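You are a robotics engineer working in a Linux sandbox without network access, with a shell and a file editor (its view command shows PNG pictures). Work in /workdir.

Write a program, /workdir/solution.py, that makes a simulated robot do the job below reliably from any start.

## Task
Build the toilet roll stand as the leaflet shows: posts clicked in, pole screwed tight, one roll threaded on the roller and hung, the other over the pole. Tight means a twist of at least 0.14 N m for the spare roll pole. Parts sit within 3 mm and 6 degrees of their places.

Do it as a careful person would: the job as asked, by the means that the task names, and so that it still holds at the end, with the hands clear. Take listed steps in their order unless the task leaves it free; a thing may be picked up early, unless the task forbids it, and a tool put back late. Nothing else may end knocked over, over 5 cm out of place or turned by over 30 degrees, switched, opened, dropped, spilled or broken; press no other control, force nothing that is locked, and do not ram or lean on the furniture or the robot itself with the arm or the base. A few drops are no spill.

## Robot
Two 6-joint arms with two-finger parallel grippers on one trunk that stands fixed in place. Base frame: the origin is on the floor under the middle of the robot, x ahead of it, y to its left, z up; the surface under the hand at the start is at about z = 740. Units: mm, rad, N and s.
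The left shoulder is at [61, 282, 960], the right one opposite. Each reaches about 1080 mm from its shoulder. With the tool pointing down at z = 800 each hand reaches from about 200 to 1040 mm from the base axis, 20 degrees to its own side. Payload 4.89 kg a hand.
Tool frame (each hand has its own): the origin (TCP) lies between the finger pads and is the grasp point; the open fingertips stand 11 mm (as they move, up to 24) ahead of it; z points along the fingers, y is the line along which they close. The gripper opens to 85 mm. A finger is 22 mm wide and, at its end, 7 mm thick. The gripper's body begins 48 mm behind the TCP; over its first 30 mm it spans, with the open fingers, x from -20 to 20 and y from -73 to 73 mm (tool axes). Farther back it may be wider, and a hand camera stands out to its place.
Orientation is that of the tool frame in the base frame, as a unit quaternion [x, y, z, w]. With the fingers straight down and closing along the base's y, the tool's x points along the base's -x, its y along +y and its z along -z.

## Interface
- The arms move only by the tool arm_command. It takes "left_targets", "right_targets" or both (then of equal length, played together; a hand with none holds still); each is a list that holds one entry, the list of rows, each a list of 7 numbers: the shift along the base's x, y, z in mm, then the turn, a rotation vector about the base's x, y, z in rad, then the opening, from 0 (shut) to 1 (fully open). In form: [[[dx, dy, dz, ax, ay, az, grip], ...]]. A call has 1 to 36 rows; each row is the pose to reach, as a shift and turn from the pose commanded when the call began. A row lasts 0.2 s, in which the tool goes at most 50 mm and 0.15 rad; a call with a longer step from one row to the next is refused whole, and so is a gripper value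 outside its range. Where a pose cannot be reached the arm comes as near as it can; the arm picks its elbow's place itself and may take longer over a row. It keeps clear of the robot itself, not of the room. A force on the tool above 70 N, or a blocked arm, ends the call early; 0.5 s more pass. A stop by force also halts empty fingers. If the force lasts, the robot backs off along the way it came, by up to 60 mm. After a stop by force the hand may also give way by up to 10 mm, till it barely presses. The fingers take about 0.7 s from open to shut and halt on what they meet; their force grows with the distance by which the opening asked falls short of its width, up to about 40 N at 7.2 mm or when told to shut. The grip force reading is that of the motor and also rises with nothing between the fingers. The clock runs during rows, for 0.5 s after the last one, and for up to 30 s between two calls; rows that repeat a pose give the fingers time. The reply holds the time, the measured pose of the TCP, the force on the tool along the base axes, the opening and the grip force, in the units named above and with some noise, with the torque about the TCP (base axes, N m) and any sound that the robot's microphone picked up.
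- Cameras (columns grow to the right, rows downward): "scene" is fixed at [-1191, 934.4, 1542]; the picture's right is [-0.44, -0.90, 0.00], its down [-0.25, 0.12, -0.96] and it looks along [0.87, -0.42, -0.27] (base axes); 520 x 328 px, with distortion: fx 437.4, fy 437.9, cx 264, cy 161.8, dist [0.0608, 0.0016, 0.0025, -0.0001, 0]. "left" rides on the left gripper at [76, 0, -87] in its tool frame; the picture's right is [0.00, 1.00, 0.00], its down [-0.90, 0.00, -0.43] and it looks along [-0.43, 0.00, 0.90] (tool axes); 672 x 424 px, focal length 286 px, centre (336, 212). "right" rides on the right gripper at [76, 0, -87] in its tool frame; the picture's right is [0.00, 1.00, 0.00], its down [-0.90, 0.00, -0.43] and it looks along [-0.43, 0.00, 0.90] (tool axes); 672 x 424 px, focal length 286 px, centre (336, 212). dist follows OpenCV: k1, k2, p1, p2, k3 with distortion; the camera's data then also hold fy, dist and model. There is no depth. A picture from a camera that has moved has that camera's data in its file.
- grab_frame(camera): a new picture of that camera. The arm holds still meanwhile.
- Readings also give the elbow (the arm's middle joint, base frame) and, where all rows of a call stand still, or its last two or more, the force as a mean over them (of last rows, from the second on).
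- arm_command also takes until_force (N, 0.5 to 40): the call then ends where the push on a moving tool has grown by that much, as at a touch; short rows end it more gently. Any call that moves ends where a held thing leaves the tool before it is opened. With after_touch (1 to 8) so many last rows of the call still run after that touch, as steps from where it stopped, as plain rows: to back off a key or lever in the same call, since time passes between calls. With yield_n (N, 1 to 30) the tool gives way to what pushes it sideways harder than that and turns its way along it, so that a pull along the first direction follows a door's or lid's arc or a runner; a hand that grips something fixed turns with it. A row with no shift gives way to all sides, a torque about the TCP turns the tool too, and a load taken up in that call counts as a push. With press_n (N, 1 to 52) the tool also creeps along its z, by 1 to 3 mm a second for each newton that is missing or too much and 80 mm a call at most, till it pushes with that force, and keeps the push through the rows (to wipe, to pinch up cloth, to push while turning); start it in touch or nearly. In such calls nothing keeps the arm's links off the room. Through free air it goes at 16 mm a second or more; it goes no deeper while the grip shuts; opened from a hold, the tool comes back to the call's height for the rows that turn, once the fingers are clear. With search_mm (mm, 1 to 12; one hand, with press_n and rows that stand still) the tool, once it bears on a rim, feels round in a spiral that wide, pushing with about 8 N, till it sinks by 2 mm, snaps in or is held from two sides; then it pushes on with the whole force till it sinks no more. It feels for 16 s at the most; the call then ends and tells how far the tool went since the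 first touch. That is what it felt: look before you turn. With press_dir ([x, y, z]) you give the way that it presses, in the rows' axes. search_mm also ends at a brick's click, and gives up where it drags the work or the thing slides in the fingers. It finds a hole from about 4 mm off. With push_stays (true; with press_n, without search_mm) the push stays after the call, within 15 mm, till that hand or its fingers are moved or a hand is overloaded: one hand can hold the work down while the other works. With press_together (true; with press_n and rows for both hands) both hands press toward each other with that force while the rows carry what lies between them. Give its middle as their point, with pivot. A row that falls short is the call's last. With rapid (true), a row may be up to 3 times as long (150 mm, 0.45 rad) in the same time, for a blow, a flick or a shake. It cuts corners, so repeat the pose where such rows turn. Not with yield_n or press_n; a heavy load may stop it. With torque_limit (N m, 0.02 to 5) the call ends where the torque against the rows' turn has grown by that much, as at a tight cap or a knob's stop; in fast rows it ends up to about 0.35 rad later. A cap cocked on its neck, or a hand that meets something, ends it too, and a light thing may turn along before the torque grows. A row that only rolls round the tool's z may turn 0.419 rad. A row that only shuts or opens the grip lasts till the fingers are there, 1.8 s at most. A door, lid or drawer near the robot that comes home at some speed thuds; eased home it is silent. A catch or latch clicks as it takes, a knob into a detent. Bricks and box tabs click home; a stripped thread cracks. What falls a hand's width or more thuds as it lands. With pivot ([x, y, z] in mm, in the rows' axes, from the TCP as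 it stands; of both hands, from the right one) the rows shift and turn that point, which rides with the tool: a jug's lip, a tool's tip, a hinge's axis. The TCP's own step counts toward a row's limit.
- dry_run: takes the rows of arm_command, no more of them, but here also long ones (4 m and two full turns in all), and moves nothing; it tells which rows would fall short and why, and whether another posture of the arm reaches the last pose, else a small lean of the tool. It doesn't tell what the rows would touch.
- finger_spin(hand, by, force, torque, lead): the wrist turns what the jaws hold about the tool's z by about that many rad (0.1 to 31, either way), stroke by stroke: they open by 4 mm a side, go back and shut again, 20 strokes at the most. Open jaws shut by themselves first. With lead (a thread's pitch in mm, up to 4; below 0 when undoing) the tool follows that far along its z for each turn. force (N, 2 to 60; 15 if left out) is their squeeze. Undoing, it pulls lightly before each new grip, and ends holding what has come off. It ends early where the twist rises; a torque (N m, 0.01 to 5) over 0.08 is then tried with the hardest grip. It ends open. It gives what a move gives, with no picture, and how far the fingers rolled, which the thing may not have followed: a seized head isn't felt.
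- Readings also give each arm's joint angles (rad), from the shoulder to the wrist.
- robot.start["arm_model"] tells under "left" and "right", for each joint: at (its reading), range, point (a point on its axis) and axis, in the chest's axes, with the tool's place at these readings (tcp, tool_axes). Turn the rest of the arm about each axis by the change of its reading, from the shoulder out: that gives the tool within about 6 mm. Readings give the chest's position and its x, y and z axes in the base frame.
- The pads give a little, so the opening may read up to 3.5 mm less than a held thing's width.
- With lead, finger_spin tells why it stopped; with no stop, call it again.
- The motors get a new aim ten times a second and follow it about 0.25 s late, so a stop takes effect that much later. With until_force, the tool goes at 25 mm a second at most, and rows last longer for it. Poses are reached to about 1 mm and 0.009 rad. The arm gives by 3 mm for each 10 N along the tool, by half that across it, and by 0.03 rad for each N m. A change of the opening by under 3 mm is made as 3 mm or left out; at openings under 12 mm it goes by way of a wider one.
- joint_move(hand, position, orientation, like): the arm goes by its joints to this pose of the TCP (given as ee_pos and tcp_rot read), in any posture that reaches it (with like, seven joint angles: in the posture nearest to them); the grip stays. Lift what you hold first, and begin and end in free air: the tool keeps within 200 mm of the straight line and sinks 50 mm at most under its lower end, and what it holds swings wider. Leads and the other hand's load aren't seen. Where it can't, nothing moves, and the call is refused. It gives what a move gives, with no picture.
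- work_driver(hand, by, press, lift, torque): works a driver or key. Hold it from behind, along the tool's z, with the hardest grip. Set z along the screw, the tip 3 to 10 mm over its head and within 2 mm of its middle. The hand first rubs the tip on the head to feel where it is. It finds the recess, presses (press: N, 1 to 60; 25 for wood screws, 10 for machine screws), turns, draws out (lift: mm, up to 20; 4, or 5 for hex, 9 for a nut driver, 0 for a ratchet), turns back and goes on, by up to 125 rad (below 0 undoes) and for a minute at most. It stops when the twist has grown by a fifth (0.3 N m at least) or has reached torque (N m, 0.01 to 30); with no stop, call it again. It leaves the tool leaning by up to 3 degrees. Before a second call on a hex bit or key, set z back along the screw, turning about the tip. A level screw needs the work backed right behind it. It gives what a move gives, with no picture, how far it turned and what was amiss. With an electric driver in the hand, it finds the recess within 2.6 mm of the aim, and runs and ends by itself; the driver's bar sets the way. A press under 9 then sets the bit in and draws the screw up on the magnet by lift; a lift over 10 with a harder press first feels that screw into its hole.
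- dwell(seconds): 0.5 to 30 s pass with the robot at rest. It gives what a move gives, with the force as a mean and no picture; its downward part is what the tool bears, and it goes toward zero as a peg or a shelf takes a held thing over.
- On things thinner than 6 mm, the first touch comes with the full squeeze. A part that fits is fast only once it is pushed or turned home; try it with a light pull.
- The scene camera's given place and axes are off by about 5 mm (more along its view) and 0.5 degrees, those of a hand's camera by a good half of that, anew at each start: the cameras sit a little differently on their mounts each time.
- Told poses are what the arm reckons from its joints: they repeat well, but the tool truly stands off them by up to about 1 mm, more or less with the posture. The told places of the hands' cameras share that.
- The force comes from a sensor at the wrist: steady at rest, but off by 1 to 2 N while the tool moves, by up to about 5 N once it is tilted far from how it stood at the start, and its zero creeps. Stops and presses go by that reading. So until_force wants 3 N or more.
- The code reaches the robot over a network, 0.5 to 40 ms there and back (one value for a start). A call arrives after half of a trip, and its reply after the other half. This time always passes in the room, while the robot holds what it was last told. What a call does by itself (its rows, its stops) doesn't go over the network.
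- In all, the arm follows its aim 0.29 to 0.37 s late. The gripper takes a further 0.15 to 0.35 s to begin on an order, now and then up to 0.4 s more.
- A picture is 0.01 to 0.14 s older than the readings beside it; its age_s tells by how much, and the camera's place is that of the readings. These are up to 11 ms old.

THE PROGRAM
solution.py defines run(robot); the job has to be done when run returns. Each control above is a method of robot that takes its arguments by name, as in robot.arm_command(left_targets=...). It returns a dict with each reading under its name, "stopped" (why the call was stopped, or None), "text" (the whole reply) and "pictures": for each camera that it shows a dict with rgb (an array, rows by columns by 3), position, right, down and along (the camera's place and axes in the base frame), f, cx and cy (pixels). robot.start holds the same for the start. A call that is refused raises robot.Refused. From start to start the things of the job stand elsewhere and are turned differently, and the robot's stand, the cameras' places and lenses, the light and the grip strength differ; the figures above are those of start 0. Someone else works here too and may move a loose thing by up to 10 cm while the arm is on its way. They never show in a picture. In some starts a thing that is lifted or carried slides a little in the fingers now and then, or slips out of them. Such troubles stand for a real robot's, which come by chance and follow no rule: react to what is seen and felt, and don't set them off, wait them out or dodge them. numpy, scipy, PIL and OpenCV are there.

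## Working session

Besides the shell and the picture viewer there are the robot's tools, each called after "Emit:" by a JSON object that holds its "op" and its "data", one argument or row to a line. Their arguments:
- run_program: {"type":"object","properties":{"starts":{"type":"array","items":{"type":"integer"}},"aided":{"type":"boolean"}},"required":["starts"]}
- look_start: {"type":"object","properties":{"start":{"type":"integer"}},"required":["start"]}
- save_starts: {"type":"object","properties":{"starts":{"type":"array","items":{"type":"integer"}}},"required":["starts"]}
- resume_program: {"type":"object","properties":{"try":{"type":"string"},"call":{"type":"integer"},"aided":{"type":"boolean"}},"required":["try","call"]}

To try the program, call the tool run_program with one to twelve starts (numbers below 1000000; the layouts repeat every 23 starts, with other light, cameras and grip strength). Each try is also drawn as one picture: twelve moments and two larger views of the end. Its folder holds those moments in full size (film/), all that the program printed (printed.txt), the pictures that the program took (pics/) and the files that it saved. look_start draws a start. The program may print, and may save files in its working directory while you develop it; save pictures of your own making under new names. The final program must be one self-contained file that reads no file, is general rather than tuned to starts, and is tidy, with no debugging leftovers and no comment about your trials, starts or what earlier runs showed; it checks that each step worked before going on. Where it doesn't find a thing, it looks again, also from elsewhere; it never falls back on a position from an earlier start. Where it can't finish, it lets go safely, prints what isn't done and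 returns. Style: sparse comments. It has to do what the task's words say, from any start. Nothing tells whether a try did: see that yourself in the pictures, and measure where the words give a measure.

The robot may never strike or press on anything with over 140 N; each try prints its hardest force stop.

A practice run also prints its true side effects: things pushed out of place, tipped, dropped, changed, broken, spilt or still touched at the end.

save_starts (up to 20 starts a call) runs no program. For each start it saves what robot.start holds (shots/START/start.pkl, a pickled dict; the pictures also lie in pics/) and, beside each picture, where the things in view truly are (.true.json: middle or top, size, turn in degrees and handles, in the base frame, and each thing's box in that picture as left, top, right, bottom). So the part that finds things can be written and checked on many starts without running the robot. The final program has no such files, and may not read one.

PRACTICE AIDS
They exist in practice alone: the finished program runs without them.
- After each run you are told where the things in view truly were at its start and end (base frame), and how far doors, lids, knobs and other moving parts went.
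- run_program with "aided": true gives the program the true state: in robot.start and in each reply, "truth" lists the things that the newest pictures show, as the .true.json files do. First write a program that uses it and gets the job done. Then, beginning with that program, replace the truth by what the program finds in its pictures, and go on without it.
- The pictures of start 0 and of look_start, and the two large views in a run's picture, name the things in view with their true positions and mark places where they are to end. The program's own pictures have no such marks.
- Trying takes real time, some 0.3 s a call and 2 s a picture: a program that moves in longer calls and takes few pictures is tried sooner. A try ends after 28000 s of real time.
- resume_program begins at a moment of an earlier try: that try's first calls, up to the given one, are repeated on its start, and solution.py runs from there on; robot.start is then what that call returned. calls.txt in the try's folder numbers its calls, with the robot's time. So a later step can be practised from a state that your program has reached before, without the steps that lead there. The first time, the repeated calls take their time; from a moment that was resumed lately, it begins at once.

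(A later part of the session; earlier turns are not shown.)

```bash
cd /workdir && ls && wc -l src/*.py && cat tools/mk.sh && cat src/a_geom.py
```

```text
pics
runs
shots
solution.py
src
start0
tools
v
  569 src/a_geom.py
   55 src/b_arms.py
  338 src/c_vision.py
  716 src/d_job.py
   71 src/dev.py
  107 src/dev_truth.py
 1856 total
# mk.sh [dev [drop]] : builds solution.py
cd /workdir; cat src/a_geom.py src/b_arms.py src/c_vision.py src/d_job.py > solution.py
if [ "$1" = dev ]; then sed "s/^DROP=0/DROP=${2:-0}/" src/dev.py >> solution.py; fi
python -m pyflakes solution.py 2>/dev/null | head; python -c "import ast;ast.parse(open('solution.py').read())"
"""Builds the toilet roll stand: rosettes, posts, pole, hung roll, spare roll. Units: mm, rad, N."""
import functools
import itertools
from collections import namedtuple

import cv2
import numpy as np
from scipy import ndimage
from scipy.spatial.transform import Rotation

X, Y, Z = np.eye(3)
DEG = np.pi / 180
TABLE = 740.0
SIDE = {'left': 1.0, 'right': -1.0}


class Setback(Exception):
    """A step did not work out and may be tried again."""


# ---------------------------------------------------------------- poses

def unit(v):
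    return v / np.maximum(np.linalg.norm(v, axis=-1, keepdims=True), 1e-9)


def heading(angle):
    return np.array([np.cos(angle), np.sin(angle), 0.0])


def bearing(v):
    return np.arctan2(v[1], v[0])


def turn(rotvec):
    return Rotation.from_rotvec(rotvec).as_matrix()


def rotvec(R):
    return Rotation.from_matrix(R).as_rotvec()


def frame(z, x):
    z = unit(z)
    x = unit(x - z * (x @ z))
    return np.c_[x, np.cross(z, x), z]


def pose(p=(0, 0, 0), R=np.eye(3)):
    T = np.eye(4)
    T[:3, :3], T[:3, 3] = R, p
    return T


def shifted(T, d):
    T = np.array(T)
    T[..., :3, 3] += d
    return T


def backed(T, distance):
    return shifted(T, -distance * T[..., :3, 2])


def turned(T, rv, about):
    return shifted(pose(R=turn(rv)) @ shifted(T, -about), about)


def to_world(T, points):
    return points @ np.swapaxes(T[..., :3, :3], -1, -2) + T[..., None, :3, 3]


def to_local(T, points):
    return (points - T[:3, 3]) @ T[:3, :3]


def gap(A, B):
    """Distance and angle between two poses."""
    return np.linalg.norm(A[:3, 3] - B[:3, 3]), np.linalg.norm(rotvec(A[:3, :3] @ B[:3, :3].T))


def close(A, B, distance, angle):
    return np.less(gap(A, B), (distance, angle)).all()


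def line(A, B, step=20.0, angle_step=0.1, winding=0):
    """Poses after A up to B. The turn about the vertical is kept apart, so that level things stay level."""
    D = B[:3, :3] @ A[:3, :3].T
    yaw = np.arctan2(D[1, 0] - D[0, 1], D[0, 0] + D[1, 1]) + 2 * np.pi * winding
    lean = rotvec(turn(-yaw * Z) @ D)
    way = B[:3, 3] - A[:3, 3]
    count = int(np.ceil(max(np.linalg.norm(way) / step, np.hypot(yaw, np.linalg.norm(lean)) / angle_step, 1)))
    t = np.arange(1, count + 1)[:, None] / count
    poses = np.tile(A, (count, 1, 1))
    poses[:, :3, :3] = turn(t * yaw * Z) @ turn(t * lean) @ A[:3, :3]
    poses[:, :3, 3] += t * way
    return poses


# ---------------------------------------------------------------- shapes

def outside(excess):
    return np.linalg.norm(np.maximum(excess, 0), axis=-1) + np.minimum(excess.max(axis=-1), 0)


def spaced(a, b, step):
    return np.linspace(a, b, int(np.ceil(np.linalg.norm(np.subtract(b, a)) / step)) + 1)


def grid(xs, ys, z, step):
    x, y = np.meshgrid(*[np.arange(lo, hi + step / 2, step) for lo, hi in (xs, ys)], indexing='ij')
    return np.dstack([x, y, np.full(x.shape, z)])


def segment(a, b, step):
    """Points along an edge, clear of its ends, each with the edge's direction."""
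    stops = spaced(a, b, step)
    return np.c_[(stops[1:] + stops[:-1]) / 2, np.tile(unit(np.subtract(b, a)), (len(stops) - 1, 1))]


def circle(centre, radius, step, axes=np.eye(3)):
    """Points on a circle, each with its tangent."""
    a = np.linspace(0, 2 * np.pi, 4 * int(np.ceil(np.pi / 2 * radius / step)), endpoint=False)
    outward = np.c_[np.cos(a), np.sin(a), 0 * a] @ axes.T
    return np.c_[centre + radius * outward, np.cross(axes[:, 2], outward)]


class Box:
    """A block; with `wall`, one that is open at the top."""

    def __init__(self, xs, ys, zs, wall=0.0):
        self.lo, self.hi = np.array([sorted(xs), sorted(ys), sorted(zs)], float).T
        self.wall = wall

    def distance(self, p):
        return outside(np.maximum(self.lo - p, p - self.hi))

    def skin(self, step):
        grid = np.stack(np.meshgrid(*[spaced(a, b, step) for a, b in zip(self.lo, self.hi)]), -1).reshape(-1, 3)
        return grid[self.distance(grid) > -1e-6]

    def edges(self, eye, step):
        corners = np.array(list(itertools.product(*zip(self.lo, self.hi))))
        pairs = [(a, b) for a, b in itertools.combinations(corners, 2) if (a != b).sum() == 1]
        if self.wall:
            inner = corners[1::2] + self.wall * np.array([[1, 1, 0], [1, -1, 0], [-1, 1, 0], [-1, -1, 0]])
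            pairs += [(inner[i], inner[k]) for i, k in ((0, 1), (1, 3), (3, 2), (2, 0))]
        return [segment(a, b, step) for a, b in pairs]


class Round:
    """A turned part along z, given by (z, radius) pairs."""

    def __init__(self, *profile, bore=0.0, x=0.0):
        self.profile, self.bore, self.axis = profile, bore, x * X
        self.zs, self.radii = np.array(profile, float).T

    def distance(self, p):
        rho = np.hypot(p[..., 0] - self.axis[0], p[..., 1])
        across = rho - np.interp(p[..., 2], self.zs, self.radii)
        if self.bore:
            across = np.maximum(across, self.bore - rho)
        return outside(np.stack([across, np.maximum(self.zs[0] - p[..., 2], p[..., 2] - self.zs[-1])], -1))

    def skin(self, step):
        rings = [ring for a, b in zip(self.profile, self.profile[1:]) for ring in spaced(a, b, step)[1:]]
        rings += [(z, r) for z, outer in (self.profile[0], self.profile[-1]) for r in spaced(self.bore, outer, step)]
        return np.vstack([circle(self.axis + z * Z, r, step)[:, :3] for z, r in rings])

    def edges(self, eye, step):
        rings = [*self.profile, (self.zs[0], self.bore), (self.zs[-1], self.bore)]
        found, way = [circle(self.axis + z * Z, r, step) for z, r in rings], eye - self.axis
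        for (z0, r0), (z1, r1) in zip(self.profile, self.profile[1:]):
            cosine = (r0 + (r1 - r0) * (way[2] - z0) / (z1 - z0)) / np.hypot(*way[:2])
            for sign in (1, -1) if abs(cosine) < 1 else ():
                side = heading(bearing(way) + sign * np.arccos(cosine))
                found.append(segment(self.axis + z0 * Z + r0 * side, self.axis + z1 * Z + r1 * side, step))
        return found


class Ball:
    def __init__(self, z, radius):
        self.centre, self.radius = z * Z, radius

    def distance(self, p):
        return np.linalg.norm(p - self.centre, axis=-1) - self.radius

    def skin(self, step):
        return self.centre + self.radius * unit(Box((-9, 9), (-9, 9), (-9, 9)).skin(step))

    def edges(self, eye, step):
        way = eye - self.centre
        ratio = self.radius / np.linalg.norm(way)
        axes = frame(way, np.cross(way, X + 0.3 * Y))
        return [circle(self.centre + ratio ** 2 * way, self.radius * np.sqrt(1 - ratio ** 2), step, axes)]


BASE_TOP = TABLE + 20
SOCKETS, STUD = (-138.0, -2.0), 100.0
SOCKET_TOP, STUD_TOP, POST_SEAT, ROLLER_SEAT = 18.0, 14.0, 53.0, 90.0
POLE_HEIGHT, BALL = 154.0, 13.5
ROLL_RADIUS, ROLL_HALF, CORE, BARREL = 54.0, 51.0, 20.5, 11.5
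POST_DIP = 6 * DEG

# Each part's z is its axis; the base's x points to its stud.
SHAPES = {
    'base': [Box((-175, 175), (-70, 70), (-17.5, 0)), Round((0, 3.3), (STUD_TOP, 3.3), x=STUD)]
            + [Box((x - 8, x + 8), (-10.3, 10.3), (0, SOCKET_TOP), wall=2.8) for x in SOCKETS],
    'rosette': [Round((0, 27), (7.4, 27), (16, 17), bore=14)],
    'post': [Box((-4.7, 4.7), (-7, 7), (-50.7, -36)), Round((-36, 15), (-32.4, 15), (-27.6, 8), (24.4, 8)),
             Box((-5.6, 5.6), (-10.5, 10.5), (24.4, 32.5))]
            + [Box((-5.6, 5.6), (5 * side, 11 * side), (32.5, 50.5)) for side in (1, -1)],
    'pole': [Round((0, 11.2), (127.5, 11.2)), Ball(POLE_HEIGHT - BALL, BALL)],
    'roller': [Round((-60, BARREL), (60, BARREL)), Round((-76, 3), (-60, 3)), Round((60, 3), (76, 3))],
    'roll': [Round((-ROLL_HALF, 54.5), (-48, 55), (48, 55), (ROLL_HALF, 54.5), bore=CORE)],
    'rack': [Box((-85, 85), (-24, 24), (0, 19))],
    'rest': [Box((-50, 50), (-22, 22), (0, 7))]
            + [Box((40 * a, 49 * a), (14 * b, 20 * b), (7, 18)) for a in (1, -1) for b in (1, -1)],
    'leaflet': [Box((0, 1), (-210, 210), (0, 297))],
}
SKINS = {kind: np.vstack([solid.skin(14.0) for solid in solids]) for kind, solids in SHAPES.items()}


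class Thing:
    def __init__(self, kind, T):
        self.kind, self.T, self.solids, self.skin = kind, T, SHAPES[kind], SKINS[kind]
        self.size = np.linalg.norm(self.skin, axis=1).max()
        self.fitted = self.leaning = self.lost = False
        self.support = 0.0

    @property
    def at(self):
        return self.T[:3, 3]

    @property
    def axis(self):
        return self.T[:3, 2]

    @property
    def middle(self):
        return self.at + self.axis * {'pole': POLE_HEIGHT / 2, 'rosette': 8}.get(self.kind, 0)

    @property
    def lying(self):
        return abs(self.axis[2]) < 0.7

    @property
    def toppled(self):
        return self.axis[2] < 0 if self.kind == 'rosette' else self.lying

    @property
    def yaw(self):
        return bearing(self.axis if self.lying else self.T[:3, 0])

    @property
    def surface(self):
        return to_world(self.T, self.skin)

    def distance(self, points):
        local = to_local(self.T, points)
        return np.min([solid.distance(local) for solid in self.solids], axis=0)


def alike(kind, T):
    """All poses in which a part looks as it does at T."""
    count = 2 if kind == 'post' else 24
    spins = [pose(R=turn(a * Z)) for a in np.arange(count) * 2 * np.pi / count]
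    flips = [pose(), pose(R=turn(np.pi * X))] if kind in ('roll', 'roller') else [pose()]
    return np.array([T @ flip @ spin for flip in flips for spin in spins])


def resting(kind, xy, yaw=0.0, toppled=False, level=TABLE):
    """The pose of a thing at rest. Toppled, a rosette is upside down and other parts lie along yaw."""
    if kind in ('post', 'roller') or (toppled and kind in ('pole', 'roll')):
        height = {'post': 11.3, 'pole': 11.0, 'roller': BARREL, 'roll': 54.5}[kind]
        rise = {'post': -np.tan(POST_DIP), 'pole': (BALL - 11) / 140}.get(kind, 0.0)
        R = frame(heading(yaw) + rise * Z, Z)
        return pose([*xy, level + height] - (kind == 'pole') * POLE_HEIGHT / 2 * heading(yaw), R)
    height = {'base': BASE_TOP - TABLE, 'roll': ROLL_HALF, 'rosette': 16 * toppled, 'leaflet': 5}.get(kind, 0)
    lean = {'rosette': np.pi * toppled, 'leaflet': 30 * DEG}.get(kind, 0)
    return pose([*xy, level + height], turn(yaw * Z) @ turn(lean * Y))


def distance_to(points, things, within=60.0):
    """The distance of each point from the nearest thing, cut off at `within`."""
    d = np.full(points.shape[:-1], within, float)
    for thing in things:
        near = np.linalg.norm(points - thing.at, axis=-1) < thing.size + within
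        if near.any():
            d[near] = np.minimum(d[near], thing.distance(points[near]))
    return d


def propped(thing, others):
    """The thing as it comes to lie, flat or leaning, when it is put down where it is among the others."""
    flat = Thing(thing.kind, resting(thing.kind, thing.middle[:2], thing.yaw, thing.toppled))
    if distance_to(flat.surface, others).min() > -2:
        return flat
    tips = spaced(-0.8, 0.8, 0.04)[:, None] * flat.T[:3, 1] if flat.lying else np.zeros((1, 3))
    if thing.kind == 'rosette':
        tips = grid((-0.8, 0.8), (-0.8, 0.8), 0, 0.1).reshape(-1, 3)
    poses = np.array([turned(flat.T, tip, flat.middle) for tip in tips])
    points = to_world(poses, flat.skin)
    rises = TABLE - points[..., 2].min(1)
    for _ in range(14):
        rises -= np.minimum(distance_to(points + rises[:, None, None] * Z, others, 1).min(1), 0) * 1.1
    best = np.argmin(rises + 2 * np.linalg.norm(tips, axis=1))
    flat.T, flat.leaning = shifted(poses[best], rises[best] * Z), np.linalg.norm(tips[best]) > 0.01
    return flat


# ---------------------------------------------------------------- the arm

def shoulder(hand):
    return np.array([60.0, 420.0 * SIDE[hand], 960.0])


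def posture(hand, T):
    """For tool poses: the slack to the nearest joint limit, the last joint's angle and balls around the links."""
    side, z = SIDE[hand], T[:, :3, 2]
    wrist = T[:, :3, 3] - 242 * z - shoulder(hand)
    radius = np.maximum(np.hypot(wrist[:, 0], wrist[:, 1]), 140)
    swing = np.arctan2(wrist[:, 1], wrist[:, 0]) + side * np.arcsin(132.7 / radius)
    out = np.c_[np.cos(swing), np.sin(swing), 0 * swing]
    across = np.cross(Z, out)
    link = np.cross(z, across)
    spread, link = np.linalg.norm(link, axis=1), unit(link)
    inner = wrist - 100 * link
    u, v = (inner * out).sum(1), inner[:, 2]
    bend = np.arccos(np.clip((u * u + v * v - 425 ** 2 - 392 ** 2) / (2 * 425 * 392), -1, 1))
    lift = np.arctan2(u, v) - np.arctan2(392 * np.sin(bend), 425 + 392 * np.cos(bend))
    pitch = lift + bend + np.arctan2(link[:, 2], (link * out).sum(1))
    spin = np.arctan2((T[:, :3, 1] * link).sum(1), -(T[:, :3, 0] * link).sum(1))
    slack = np.min([bend - 0.22, 2.6 - bend, 3.0 - abs(spin), spread - 0.3, 4.6 - pitch, pitch + 1.0,
                    1.0 - abs(swing), lift + 1.0], axis=0)
    forearm = u[:, None] * out + v[:, None] * Z
    elbow = 425 * (np.sin(lift)[:, None] * out + np.cos(lift)[:, None] * Z)
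    balls = [wrist, inner, (inner + forearm) / 2] + [forearm + t * (elbow - forearm) for t in (0, 0.15, 0.3, 0.5)]
    return slack, spin, np.stack(balls, 1) + shoulder(hand)


LINK_RADIUS = 68.0


def fingertip(width):
    """How far the fingertips stand ahead of the TCP."""
    return np.sqrt(57.15 ** 2 - (width / 2 - 4.9) ** 2) - 32.04


def hand_balls(width):
    """Points and radii, in the tool frame, that cover the hand."""
    tip, pad, knuckle = fingertip(width), width / 2, 63 + width / 8.5
    half = [(x, pad + y, tip - back, 0) for x in (-11, 0, 11)
            for back, thick in ((0, 7), (10, 14), (19, 14), (28, 14), (37, 16)) for y in (0, thick)]
    for x in (-12, 12):
        half += [(x, y, tip - 54, 8) for y in (pad + 10, pad + 24)]
        half += [(x, (pad + 16 + knuckle) / 2, tip / 2 - 55, 8), (x, knuckle - 8, -56, 9), (x, knuckle - 8, -74, 9)]
    half += [(0, 12, -68, 22), (0, 36, -68, 22), (-42, 14, -102, 24)]
    middle = [(0, 0, z, 47) for z in (-105, -135, -165, -195)] + [(76, 0, -94, 24), (55, 0, -110, 22)]
    balls = np.vstack([half, np.array(half) * [1, -1, 1, 1], middle])
    return balls[:, :3], balls[:, 3]


def clearance(hand, poses, width, things, load=None, floor=TABLE):
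    """For each tool pose, how far hand, arm and load stay off the floor and the things; below 0 if out of reach."""
    slack, _, links = posture(hand, poses)
    points, radii = hand_balls(width)
    if load is not None:
        points, radii = np.vstack([points, load]), np.r_[radii, np.zeros(len(load))]
    points = np.concatenate([to_world(poses, points), links], axis=1)
    radii = np.r_[radii, np.full(links.shape[1], LINK_RADIUS)]
    room = np.minimum(distance_to(points, things, LINK_RADIUS + 40), points[..., 2] - floor) - radii
    return np.where(slack > 0, room.min(axis=1), -100.0)


def route(hand, start, goal, width, things, load=None):
    """A free path as a list of (pose, winding), or None. It keeps a wide berth except close to its ends."""
    ends = np.array([start, goal])
    at_ends = clearance(hand, ends, width, things, load) - 1

    def link(A, B):
        for winding in (0, 1, -1) if gap(A, B)[1] > 0.05 else (0,):
            leg = line(A, B, winding=winding)
            slack, spin, _ = posture(hand, np.concatenate([[A], leg]))
            if slack[1:].min() > 0 and abs(np.diff(spin)).max() < 1:
                away = np.linalg.norm(leg[:, None, :3, 3] - ends[:, :3, 3], axis=-1)
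                wanted = np.minimum((at_ends + 0.12 * away).min(axis=1), 16)
                return winding if (clearance(hand, leg, width, things, load) >= wanted).all() else None
        return None

    def shortened(stops):
        legs, i = [], 0
        while i < len(stops) - 1:
            tried = ((j, link(stops[i], stops[j])) for j in range(len(stops) - 1, i, -1))
            i, winding = next((pair for pair in tried if pair[1] is not None), (0, None))
            if winding is None:
                return None
            legs.append((stops[i], winding))
        return legs

    for height in (0, 860, 900, 950, 1000, 1060, 1130):
        legs = shortened([start] + [shifted(T, (height - T[2, 3]) * Z) for T in ends if T[2, 3] < height] + [goal])
        if legs:
            return legs
    chance, trees = np.random.default_rng(1), ([[start]], [[goal]])
    for attempt in range(1500):
        side = attempt % 2
        branch = trees[side][int(len(trees[side]) * chance.random() ** 2)]
        tip = branch[-1]
        way = chance.normal(0, 60, 3) + 50 * Z + 40 * unit(shoulder(hand) - tip[:3, 3])
        node = shifted(turned(tip, chance.choice([0, 1]) * chance.normal(0, 0.7) * Z, tip[:3, 3]), way)
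        if link(tip, node) is not None:
            trees[side].append(branch + [node])
            for other in trees[1 - side][-3:] + trees[1 - side][:1]:
                if link(node, other[-1]) is not None:
                    legs = shortened((branch + [node] + other[::-1])[::1 - 2 * side])
                    if legs:
                        return legs
    return None


# ---------------------------------------------------------------- grips

STAND_OFF, LIFT, RETREAT = 75.0, 25.0, 50.0

# G: the tool in the part's frame once shut. twist: how far shutting turns the part about the vertical.
Grip = namedtuple('Grip', 'G width opening cost twist', defaults=(0.0,))
Plan = namedtuple('Plan', 'hand grip goal cost')


def leaning(corner, up, toward, tilt, width, camera_ahead):
    """The tool pose whose fingers lean `toward`, tilted from -up, with their lowest corner at `corner`."""
    z = toward * np.sin(tilt) - up * np.cos(tilt)
    ahead = toward * np.cos(tilt) + up * np.sin(tilt)
    return pose(corner + 11 * ahead - fingertip(width) * z, frame(z, ahead if camera_ahead else -ahead))


def lead(tilt, depth):
    """How far the middle of the pads' sunk part lies ahead of their lowest corner."""
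    return min(11.0, depth / np.tan(2 * tilt + 1e-6))


def around(count):
    return [heading(a) for a in np.arange(count) * 2 * np.pi / count]


def rosette_grips(upturned=False):
    if upturned:
        return [Grip(leaning(13 * Z - 2 * way, -Z, way, tilt * DEG, 54, True), 54, 72, 0)
                for tilt in (56, 62, 67) for way in around(24)]
    return [Grip(leaning(1.8 * Z - lead(tilt, 3) * way, Z, way, tilt, 54, ahead), 54, opening,
                 tilt + 0.3 * ahead + (opening < 70) * 0.5)
            for tilt in np.array([0, 25, 38, 50]) * DEG for way in around(24) for ahead in (False, True)
            for opening in (76, 65)]


def post_grips():
    return [Grip(leaning(Z - 7.5 * X, X, -Z, tilt * DEG, 16, True), 16, opening, cost + (opening < 30) * 0.5)
            for tilt, cost in ((45, 0), (38, 0.3), (53, 0.4)) for opening in (38, 27)]


def roller_grips():
    return [Grip(leaning(63.5 * end * Z - 8.1 * X, X, -end * Z, 12 * DEG, 23, False), 23, opening, (opening < 40) * 0.5)
            for end in (1, -1) for opening in (45, 35)]


def pole_grips(pole):
    if pole.axis[2] < 0.7:
        return [Grip(leaning(96 * Z - 7.5 * X, X, -Z, tilt * DEG, 22, True), 22, 44, cost)
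                for tilt, cost in ((45, 0), (55, 0.3))]
    return ([Grip(leaning(123 * Z - 11 * way, Z, way, 0, 27, False), 27, 50, 0) for way in around(24)]
            + [Grip(leaning(84 * Z - 3 * way, Z, way, tilt, 22, False), 22, 50, tilt + 1)
               for tilt in np.array([32, 45]) * DEG for way in around(24)])


def roll_grips(leans=((0, 22), (22, 20), (36, 17), (48, 13))):
    """One finger in the core and one outside; leans holds each tilt with the depth that fits it."""
    grips = []
    for tilt, depth in leans:
        slope = np.tan(tilt * DEG + 1e-6)
        behind, before = depth * slope, min(22 * np.cos(tilt * DEG), depth / slope)
        inner = np.sqrt(CORE ** 2 - ((behind + before) / 2) ** 2)
        width = ROLL_RADIUS - inner - 2.6
        for up, side, sense, ahead in itertools.product((Z, -Z), around(24), (1, -1), (False, True)):
            way = sense * np.cross(Z, side)
            corner = (ROLL_HALF - depth) * up + (inner + ROLL_RADIUS) / 2 * side - (before - behind) / 2 * way
            G = leaning(corner, up, way, tilt * DEG, width, ahead)
            grips.append(Grip(G, width, width + 15, tilt * DEG + 0.3 * ahead + 2 * (tilt > 40)))
    return grips


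def rod_grips(rod):
    """Grips for merely moving a lying post, pole or roller; askew ones turn it as they shut."""
    width, station = {'post': (16, -2), 'pole': (22, 70), 'roller': (23, 0)}[rod.kind]
    point = (rod.at + station * rod.axis) * [1, 1, 0] + (TABLE + 3.3) * Z
    point[2] = max(point[2], (rod.at + station * rod.axis)[2] - 8.5)
    grips = []
    for tilt, twist, sense, ahead in itertools.product(np.array([0, 25, 40, 52]) * DEG, (0, 15, -15, 30, -30, 42, -42),
                                                       (1, -1), (False, True)):
        way = sense * heading(bearing(rod.axis) + twist * DEG)
        tool = leaning(point - lead(tilt, 8) * way, Z, way, tilt, width, ahead)
        G = np.linalg.inv(turned(rod.T, twist * DEG * Z, tool_grip_point(tool, width))) @ tool
        for extra, cost in ((22, 0), (12, 0.5)):
            grips.append(Grip(G, width, width + extra + 0.7 * abs(twist), tilt + abs(twist) / 15 + cost, twist * DEG))
    return grips


def moving_grips(part):
    if part.kind == 'rosette':
        return rosette_grips(part.toppled)
    if part.kind == 'roll':
        return roll_grips()
    return rod_grips(part) if part.lying else pole_grips(part)


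def set_downs(part, T):
    """The poses to let a part go in so that it ends at T. An upturned rosette is stood on its edge to fall flat."""
    if part.kind == 'rosette' and part.toppled:
        tipped = [turned(T, 58 * DEG * np.cross(Z, way), T[:3, 3] + 27 * way) for way in around(24)]
        return np.vstack([alike('rosette', T) for T in tipped])
    return alike(part.kind, T)


def tool_grip_point(tool, width):
    return tool[:3, 3] + (fingertip(width) - 9) * tool[:3, 2]


def grip_pose(T, grip):
    tool = T @ grip.G
    return turned(tool, grip.twist * Z, tool_grip_point(tool, grip.width)) if grip.twist else tool


def strain(slack):
    return np.where(slack > 0.05, 4 * np.maximum(0.5 - slack, 0), np.inf)


def plan_move(part, grips, goals, rise, others, hands=SIDE, extra=None):
    """The best hand, grip and goal for taking the part and lowering it from `rise` above a goal, or None."""
    picks = np.array([grip_pose(part.T, grip) for grip in grips])
    options = []
    for hand in hands:
        slack = np.min([posture(hand, T)[0] for T in (picks, backed(picks, STAND_OFF), shifted(picks, LIFT * Z))], 0)
        costs = strain(slack) + [grip.cost for grip in grips]
        for i in np.flatnonzero(np.isfinite(costs) & (abs(picks[:, 2, 1]) < 0.12) & (picks[:, 2, 2] < -0.3)):
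            places = goals @ grips[i].G
            level = np.flatnonzero((abs(places[:, 2, 1]) < 0.12) & (places[:, 2, 2] < -0.3))
            places = places[level]
            slack = np.minimum(posture(hand, places)[0], posture(hand, shifted(places, rise * Z))[0])
            options += [(costs[i] + cost, hand, i, k) for k, cost in zip(level, strain(slack)) if np.isfinite(cost)]
    options.sort()
    pick_room, best = {}, None
    for cost, hand, i, k in options:
        if best and cost >= best.cost:
            break
        grip, place = grips[i], goals[k] @ grips[i].G
        if (hand, i) not in pick_room:
            way_in = np.array([backed(picks[i], d) for d in (0, 20, 45, STAND_OFF)] + [shifted(picks[i], LIFT * Z)])
            snug = clearance(hand, way_in[:2], grip.opening, [part]).min() < 0.8
            way_in = shifted(way_in, 2.5 * Z)
            pick_room[hand, i] = -1 if snug else clearance(hand, way_in, grip.opening, others, floor=0).min()
        room = pick_room[hand, i]
        if room > 3:
            way_out = np.array([shifted(place, d * Z) for d in (6, rise)] + [backed(place, d) for d in (20, RETREAT)])
            if clearance(hand, way_out, grip.width + 14, []).min() > 1:
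                room = min(room, clearance(hand, way_out, grip.width + 14, others, floor=0).min() + 3)
                cost += max(0, 14 - room) / 8
                if room > 3 and (not best or cost < best.cost) and (not extra or extra(hand, grip)):
                    best = Plan(hand, grip, goals[k], cost)
    return best
```

```bash
cd /workdir && cat src/b_arms.py src/c_vision.py
```

```text
# ---------------------------------------------------------------- driving the arms

class Arms:
    def __init__(self, robot):
        self.robot, self.reading = robot, robot.start
        self.asked = {hand: 85.0 for hand in SIDE}
        self.heard = ''

    def tool(self, hand):
        return pose(self.reading[hand + '_ee_pos'], Rotation.from_quat(self.reading[hand + '_tcp_rot']).as_matrix())

    def width(self, hand):
        return float(np.clip(self.reading[hand + '_grip_width'], 0, 85))

    def force(self, hand):
        return np.array(self.reading[hand + '_contact_force'], float)

    def call(self, name, **arguments):
        try:
            self.reading = getattr(self.robot, name)(**arguments)
        except self.robot.Refused as refusal:
            raise Setback(f'a move was refused ({refusal})')
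        self.heard += ' '.join(row for row in self.reading['text'].split('\n') if row.startswith('heard'))
        return self.reading['stopped']

    def play(self, hand, poses, **options):
        """Goes through the poses; returns why it stopped early, if it did."""
        while len(poses):
            now = self.tool(hand)
            turns = rotvec(poses[:35, :3, :3] @ now[:3, :3].T)
            count = int(np.argmax(np.r_[np.linalg.norm(turns, axis=1) > 2.3, True]))
            rows = np.c_[poses[:count, :3, 3] - now[:3, 3], turns[:count], np.full(count, self.asked[hand] / 85)]
            poses = poses[count:]
            stopped = self.call('arm_command', **{hand + '_targets': [rows.tolist()]}, **options)
            if stopped:
                return stopped
        return None

    def move(self, hand, goal, step=30.0, winding=0, **options):
        return self.play(hand, line(self.tool(hand), goal, step, 0.11, winding), **options)

    def shift(self, hand, way, step=30.0, **options):
        return self.move(hand, shifted(self.tool(hand), way), step, **options)

    def stay(self, hand, rows=1, **options):
        return self.play(hand, np.tile(self.tool(hand), (rows, 1, 1)), **options)

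    def fingers(self, hand, opening):
        opening = min(opening, 85.0)
        if opening != self.asked[hand]:
            self.asked[hand] = opening
            self.stay(hand)
        return self.width(hand)


# ---------------------------------------------------------------- pictures

class Camera:
    """What is learnt of a hand camera: how it truly sits against its told place, and how the wood looks in it."""

    def __init__(self):
        self.mount, self.wood = pose(), None

    def learn_wood(self, views):
        tints = np.vstack([sample(view.tints, view.project(spots))[view.shows(spots)]
                           for view in views for spots in [grid((680, 1100), (-560, 420), TABLE, 12).reshape(-1, 3)]])
        warmth = tints[:, 0] + tints[:, 1]
        self.wood = np.median(tints[warmth > 0.8 * np.percentile(warmth, 80)], axis=0)


class View:
    def __init__(self, picture, tool, width, source):
        self.told = pose(picture['position'], np.c_[picture['right'], picture['down'], picture['along']])
        self.source, self.f, self.centre = source, picture['f'], np.array([picture['cx'], picture['cy']])
        self.colour = cv2.GaussianBlur(np.float32(picture['rgb']), (0, 0), 0.7)
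        self.free = np.ones(self.colour.shape[:2], np.float32)
        self.free[[0, -1]] = self.free[:, [0, -1]] = 0
        pad, tip = width / 2, fingertip(width)
        finger = [(12, pad - 1, tip + 1), (12, pad + 9, tip + 1), (12, pad + 16, tip - 9), (12, pad + 16, tip - 40),
                  (12, pad - 1, tip - 40)]
        links = [(15, pad - 1, tip - 38), (18, pad + 18, tip - 40), (18, pad + 30, tip - 48), (18, 58 + pad / 4, -60),
                 (20, 64, -80), (20, 8 + pad / 4, -62)]
        palm = [(22, 0, -52), (22, 40, -52), (22, 40, -80), (22, 0, -80)]
        for piece, side in itertools.product((finger, links, palm), (1, -1)):
            corners = to_world(tool, np.vstack([np.array(piece) * [x, side, 1] for x in (1, -1)]))
            cv2.fillConvexPoly(self.free, cv2.convexHull(np.int32(self.project(corners))), 0)
        self.free = cv2.erode(self.free, np.ones((5, 5)))

    def grain(self):
        """The direction of the picture's edges, as the cosine and sine of the doubled angle times their strength."""
        dx, dy = (contrast(cv2.Sobel(self.colour, -1, *order, scale=1 / 8), self.colour) for order in ((1, 0), (0, 1)))
        xx, xy, yy = (cv2.GaussianBlur((a * b).sum(-1), (0, 0), 0.8) for a, b in ((dx, dx), (dx, dy), (dy, dy)))
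        return np.dstack([xx - yy, 2 * xy]) * (self.free / (xx + yy + FAINT ** 2))[..., None]

    def tints(self):
        r, g, b = cv2.split(np.log(self.colour + 6))
        return np.dstack([r - g, g - b, g])

    def evidence(self, material):
        """How much each pixel looks like the material, from about 0 to 1."""
        red, green, light = self.source.wood
        warmth = (self.tints[..., 0] * red + self.tints[..., 1] * green) / (red ** 2 + green ** 2)
        yellow = (self.tints[..., 1] * red - self.tints[..., 0] * green) / np.hypot(red, green)
        grey, brighter = np.clip((0.9 - warmth) / 0.35, 0, 1), self.tints[..., 2] - light
        return np.float32({'brass': lambda: np.clip(yellow / 0.08, -0.6, 1.3),
                           'pine': lambda: np.clip(yellow / 0.1, -0.3, 0.5) + np.clip(brighter, -0.2, 0.4) - grey,
                           'paper': lambda: grey * np.clip(brighter / 0.4, 0, 1),
                           'stone': lambda: grey * np.clip((0.7 - brighter) / 0.4, 0, 1),
                           'grey': lambda: grey}[material]())

    @property
    def camera(self):
        return self.told @ self.source.mount

    def project(self, points):
        local = to_local(self.camera, points)
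        return self.centre + self.f * local[..., :2] / np.maximum(local[..., 2:], 1.0)

    def shows(self, points):
        return sample(self.free, self.project(points)) > 0.99


FAINT = 0.07


def contrast(change, colour):
    """A change of colour against its brightness; a change of tint counts more than one of shade."""
    level = colour + 12
    shade = (change * level).sum(-1, keepdims=True) / (level ** 2).sum(-1, keepdims=True)
    return np.concatenate([shade, 3 * (change - shade * level) / level.mean(-1, keepdims=True)], axis=-1)


def sample(image, pixels):
    flat = np.float32(pixels).reshape(len(pixels), -1, 2)
    return cv2.remap(image, flat, None, cv2.INTER_LINEAR).reshape(pixels.shape[:-1] + image.shape[2:])


def hidden(points, eye, things):
    """Which points the things hide from the eye."""
    rays, blocked = unit(eye - points), np.zeros(len(points), bool)
    for thing in things:
        ahead = ((thing.at - points) * rays).sum(1)
        aside = np.linalg.norm(thing.at - points - ahead[:, None] * rays, axis=1)
        live = np.flatnonzero((aside < thing.size) & (ahead > -thing.size) & ~blocked)
        travelled = np.maximum(ahead[live] - thing.size, 0.7)
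        while len(live):
            distance = thing.distance(points[live] + travelled[:, None] * rays[live])
            blocked[live[distance < -0.15]] = True
            travelled += np.maximum(distance, np.minimum(0.5 + travelled / 3, 5))
            going = (distance >= -0.15) & (travelled < ahead[live] + thing.size)
            live, travelled = live[going], travelled[going]
    return blocked


class Outline:
    """The edges of a thing that a view should show, and the edges that the picture has across them."""

    def __init__(self, thing, view, others, step=4.0):
        eye = view.camera[:3, 3]
        step *= np.linalg.norm(eye - thing.at) / view.f * (1 + thing.size / 150)
        edges = [edge for solid in thing.solids for edge in solid.edges(to_local(thing.T, eye), step)]
        edges = np.vstack(edges)
        points = to_world(thing.T, edges[:, :3])
        along = view.project(points + 0.1 * edges[:, 3:] @ thing.T[:3, :3].T) - view.project(points)
        keep = view.shows(points) & (np.linalg.norm(along, axis=1) > 0.03 * view.f / np.linalg.norm(eye - thing.at))
        self.count = len(points)
        keep[keep] = ~hidden(points[keep], eye, [thing, *others])
        self.thing, self.view, self.local = thing, view, edges[keep, :3]
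        self.points, self.along = points[keep], unit(along[keep])
        self.across, self.pixels = self.along @ [[0, 1], [-1, 0]], view.project(self.points)

    def shift(self, points):
        """How far the edges move across themselves in the picture if their points go there."""
        return ((self.view.project(points) - self.pixels) * self.across).sum(-1)

    def peaks(self, reach):
        """Offsets across each edge, and the strength of the picture's edge at each offset (0 off its crest)."""
        steps = np.arange(-reach - 1, reach + 1.1, 0.5)
        pixels = self.pixels[:, None] + steps[:, None] * self.across[:, None]
        colours = np.mean([sample(self.view.colour, pixels + d * self.along[:, None]) for d in (-1.5, 0, 1.5)], axis=0)
        level = (colours[:, 2:] + colours[:, :-2]) / 2
        slope = np.linalg.norm(contrast(colours[:, 2:] - colours[:, :-2], level), axis=-1)
        steep = slope * (level.mean(-1) + 12)
        before, middle, after = steep[:, :-2], steep[:, 1:-1], steep[:, 2:]
        crest = (middle > before) & (middle >= after) & (sample(self.view.free, pixels[:, 2:-2]) > 0.99)
        offsets = steps[2:-2] + crest * 0.25 * (after - before) / np.maximum(2 * middle - before - after, 1e-6)
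        return offsets, crest * (slope ** 2 / (slope ** 2 + FAINT ** 2))[:, 1:-1]

    def agreement(self, twists, about, blur):
        """For each small move of the thing, how well its edges then lie along those of the picture."""
        basis = self.view.project(swept(self.points, 0.01 * np.eye(6), about)) - self.pixels
        pixels = self.pixels + (twists @ basis.reshape(6, -1) / 0.01).reshape(len(twists), -1, 2)
        grain = sample(cv2.GaussianBlur(self.view.grain, (0, 0), blur), pixels)
        x, y = self.across.T
        return grain.reshape(len(twists), -1) @ np.c_[x * x - y * y, 2 * x * y].ravel()


def moved(T, twist, about):
    return shifted(turned(T, twist[3:], about), twist[:3])


def swept(points, twists, about):
    return points + twists[:, None, :3] + np.cross(twists[:, None, 3:], points - about)


def nearest_edges(outline, width):
    """For each edge point: the likely offset of the picture's edge, and how much to trust it."""
    offsets, strength = outline.peaks(np.ceil(2.5 * width))
    weights = strength * np.exp(-0.5 * (offsets / width) ** 2)
    best = weights.argmax(1)[:, None]
    return np.take_along_axis(offsets, best, 1)[:, 0], weights.max(1)


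def outlines_of(thing, views, others):
    return [outline for outline in (Outline(thing, view, others) for view in views) if len(outline.points) > 8]


def fit(thing, views, others, freedoms, about=None):
    """Moves the thing, by up to each of the twists in `freedoms`, onto its edges; returns the share that is found."""
    about = thing.middle if about is None else about
    chance, start = np.random.default_rng(0), thing.T
    amounts = np.zeros(len(freedoms))
    for spread, blur in ((1, 2.0), (0.35, 1.2), (0.15, 0.7)):
        outlines = outlines_of(thing, views, others)
        if not outlines:
            return 0.0
        trials = chance.uniform(-spread, spread, (min(10 ** len(freedoms), 3000), len(freedoms)))
        scores = sum(outline.agreement(trials @ freedoms, about, blur) for outline in outlines)
        amounts += trials[np.argmax(scores * (1 - 0.03 * ((trials + amounts) ** 2).sum(1)))]
        thing.T = moved(start, amounts @ freedoms, about)
    for width in (1.6, 1.2, 1.0, 1.0):
        outlines = outlines_of(thing, views, others)
        if not outlines:
            return 0.0
        rates = np.hstack([o.shift(swept(o.points, 0.01 * freedoms, about)) / 0.01 for o in outlines])
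        offsets, trust = np.hstack([nearest_edges(outline, width) for outline in outlines])
        amounts += np.linalg.solve((rates * trust) @ rates.T + 30 * np.eye(len(freedoms)),
                                   (rates * trust) @ offsets - 30 * amounts)
        thing.T = moved(start, amounts @ freedoms, about)
    return trust.sum() / (len(trust) + 10)


def calibrate(things, views):
    """Refines the cameras' mounts together with the places of things that rest on the table."""
    cameras = list(dict.fromkeys(view.source for view in views))
    slides = np.eye(6)[[0, 1, 5]] * [[5], [5], [0.05]]
    misfits = np.eye(6) * [2.5, 2.5, 2.5, 0.008, 0.008, 0.008]
    size = 6 * len(cameras) + 3 * len(things)
    total = np.zeros(size)
    for width in (8, 6, 4, 3, 2, 1.5, 1.2, 1, 1):
        normal, pull = np.eye(size), -total
        for (n, thing), view in itertools.product(enumerate(things), views):
            outline = Outline(thing, view, [other for other in things if other is not thing])
            if len(outline.points):
                m = 6 * cameras.index(view.source)
                rates = np.zeros((size, len(outline.points)))
                seen = swept(to_local(view.camera, outline.points), -0.01 * misfits, 0)
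                rates[m:m + 6] = outline.shift(to_world(view.camera, seen)) / 0.01
                rates[6 * len(cameras) + 3 * n:][:3] = outline.shift(swept(outline.points, 0.01 * slides, thing.at)) / 0.01
                offsets, trust = nearest_edges(outline, width)
                normal += (rates * trust) @ rates.T / (3 * width) ** 2
                pull = pull + (rates * trust) @ offsets / (3 * width) ** 2
        change = np.linalg.solve(normal, pull)
        total += change
        for camera, amounts in zip(cameras, change[:6 * len(cameras)].reshape(-1, 6)):
            camera.mount = camera.mount @ moved(pose(), amounts @ misfits, 0)
        for thing, amounts in zip(things, change[6 * len(cameras):].reshape(-1, 3)):
            thing.T = moved(thing.T, amounts @ slides, thing.at)


# ---------------------------------------------------------------- finding things

PARTS = {'rosette': 2, 'post': 2, 'pole': 1, 'roller': 1, 'roll': 2}
SURE = {'base': 0.4, 'rosette': 0.38, 'post': 0.38, 'pole': 0.36, 'roller': 0.28, 'roll': 0.35}
MATERIAL = {'base': 'stone', 'roll': 'paper', 'leaflet': 'grey', 'roller': 'grey', 'rack': 'pine', 'rest': 'pine',
            'pole': 'brass', 'post': 'brass', 'rosette': 'brass'}


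def chart(views, masks, material, cells):
    """The evidence for a material at points in the room, as a mean over the views, and how well they show them."""
    total, count = np.zeros((2,) + cells.shape[:-1], np.float32)
    for view, mask in zip(views, masks):
        pixels = view.project(cells)
        weight = sample(mask, pixels) * (300 / np.linalg.norm(cells - view.camera[:3, 3], axis=-1)) ** 4
        total += weight * sample(view.evidence(material), pixels)
        count += weight
    seen = np.minimum(count / 0.05, 1)
    return np.dstack([seen * total / (count + 1e-6), seen])


def uncovered(view, things):
    mask = view.free.copy()
    for thing in things:
        points = thing.surface
        points = points[to_local(view.camera, points)[:, 2] > 30]
        if len(points) > 3:
            cv2.fillConvexPoly(mask, cv2.convexHull(np.int32(view.project(points))), 0)
    return mask


def find_table(views):
    """The x and y spans of the wooden top."""
    cells = grid((350, 1500), (-1050, 850), TABLE, 5)
    wood = np.max([sample((view.evidence('grey') < 0.3) * view.free, view.project(cells)) for view in views], axis=0)
    labels, _ = ndimage.label(ndimage.binary_opening(wood > 0.5, iterations=3))
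    top = labels == np.argmax(np.bincount(labels[labels > 0]))
    xs, ys = cells[top.sum(1) > 40, 0, 0], cells[0, top.sum(0) > 30, 1]
    return (xs[0], xs[-1]), (ys[0], ys[-1])


def stands_out(evidence, thing, yaw, step):
    """For each cell: by how much the evidence within the thing's plan, put there, exceeds that around it."""
    offsets = grid(*[step * np.ceil(thing.size / step + 8) * np.array([-1, 1])] * 2, 0, step)
    plan = np.zeros(offsets.shape[:2], np.uint8)
    for solid in thing.solids:
        corners = (to_world(thing.T, solid.skin(6.0)) - offsets[0, 0])[:, 1::-1] / step
        cv2.fillConvexPoly(plan, cv2.convexHull(np.int32(np.round(corners))), 1)
    away = ndimage.distance_transform_edt(1 - plan) * step
    around, left = (away > 3) & (away < 14), offsets @ heading(yaw + np.pi / 2) > 0
    zones = [plan, around & left, around & ~left]
    if thing.kind == 'roll' and not thing.lying:
        radius = np.linalg.norm(offsets, axis=-1)
        zones = [(radius > CORE + 4) & (plan > 0), radius < CORE - 3]
    sums = [cv2.filter2D(evidence, -1, np.float32(zone / zone.sum()), borderType=cv2.BORDER_CONSTANT) for zone in zones]
    inside, *beside = [zone[..., 0] / (zone[..., 1] + 0.02) for zone in sums]
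    if thing.kind == 'leaflet':
        beside = [np.mean(beside, axis=0)]
    return (inside - np.max(beside, axis=0)) * np.clip(np.min([zone[..., 1] for zone in sums], axis=0) / 0.7, 0, 1)


def candidates(kind, toppled, level, views, masks, area, count):
    """The likeliest poses of a kind within the area, each with its strength."""
    def posed(xy, yaw):
        return Thing(kind, resting(kind, xy, yaw, toppled, level))

    model = posed((0, 0), 0)
    step, low, high = 4.0 if model.size > 170 else 2.0, *np.percentile(model.surface[:, 2], (0, 100))
    heights = [{'base': high, 'rack': high, 'leaflet': low}.get(kind, low + 0.55 * (high - low))]
    if not model.lying:
        heights = {'roll': [high], 'pole': np.linspace(low + 40, high - 14, 6)}.get(kind, heights)
    yaws = DEG * {'base': np.arange(0, 180, 4), 'rack': np.arange(0, 180, 10), 'rest': np.arange(0, 180, 15),
                  'leaflet': np.arange(-24, 25, 3)}.get(kind, np.arange(0, 180 if model.lying else 1, 10))
    cells = grid(*area, 0, step)
    evidence = np.mean([chart(views, masks, MATERIAL[kind], cells + z * Z) for z in heights], axis=0)
    scores = np.array([stands_out(evidence, posed((0, 0), yaw), yaw, step) for yaw in yaws])
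    best, found = scores.max(0), []
    while len(found) < count and best.max() > 0.15:
        i, k = np.unravel_index(best.argmax(), best.shape)
        flips = (0, np.pi) if kind in ('base', 'post') or (kind == 'pole' and toppled) else (0,)
        found.append([(best[i, k], posed(cells[i, k, :2], yaws[scores[:, i, k].argmax()] + flip)) for flip in flips])
        best[np.linalg.norm(cells - cells[i, k], axis=-1) < 25] = 0
    return [pair for pairs in found for pair in pairs]


def sliding(thing, distance, angle):
    """The freedoms of a thing that stays on its support."""
    freedoms = np.eye(6)[[0, 1, 5]] * [[distance], [distance], [min(angle, 1.5 * distance / thing.size)]]
    return freedoms[:2] if thing.kind in ('rosette', 'pole', 'roll') and not thing.lying else freedoms


def best_views(thing, views, count):
    def worth(view):
        return view.shows(thing.surface).mean() ** 2 / np.linalg.norm(view.camera[:3, 3] - thing.middle)

    return [view for view in sorted(views, key=worth, reverse=True)[:count] if worth(view) > 0]


def detect(kind, views, known, area, attitudes, count=3, guess=None):
    """Things of a kind, not among the known ones, that the views may show in the area; the clearest first."""
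    beneath = ('rack', 'rest') + ('base',) * (kind != 'roller') if kind in PARTS else ()
    masks = [uncovered(view, [thing for thing in known if thing.kind not in beneath]) for view in views]
    guesses = [(0.4, guess)] if guess else []
    for toppled, level in itertools.product(attitudes, (TABLE, BASE_TOP) if kind in PARTS else (TABLE,)):
        guesses += candidates(kind, toppled, level, views, masks, area, count)
    tried, found = [], []
    for strength, rough in sorted(guesses, key=lambda pair: -pair[0]):
        for thing in (propped(rough, known), rough) if kind in PARTS else (rough,):
            if not any(close(thing.T, T, 4, 0.15) for T in tried):
                tried.append(thing.T)
                freedoms = np.eye(6) * [5, 5, 4, 0.12, 0.12, 0.12] if thing.leaning else sliding(thing, 9.0, 0.16)
                thing.support = fit(thing, best_views(thing, views, 3), known, freedoms) - 0.04 * thing.leaning
                found.append((thing.support + 0.3 * min(strength, 0.8), thing))
    return [thing for _, thing in sorted(found, key=lambda pair: -pair[0])]


def apart(thing, others):
    """Whether the thing has a place of its own, and is not one of the others seen anew."""
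    return (distance_to(thing.surface, others).min() > -9
            and all(np.linalg.norm(thing.middle - other.middle) > 25 for other in others if other.kind == thing.kind))
```

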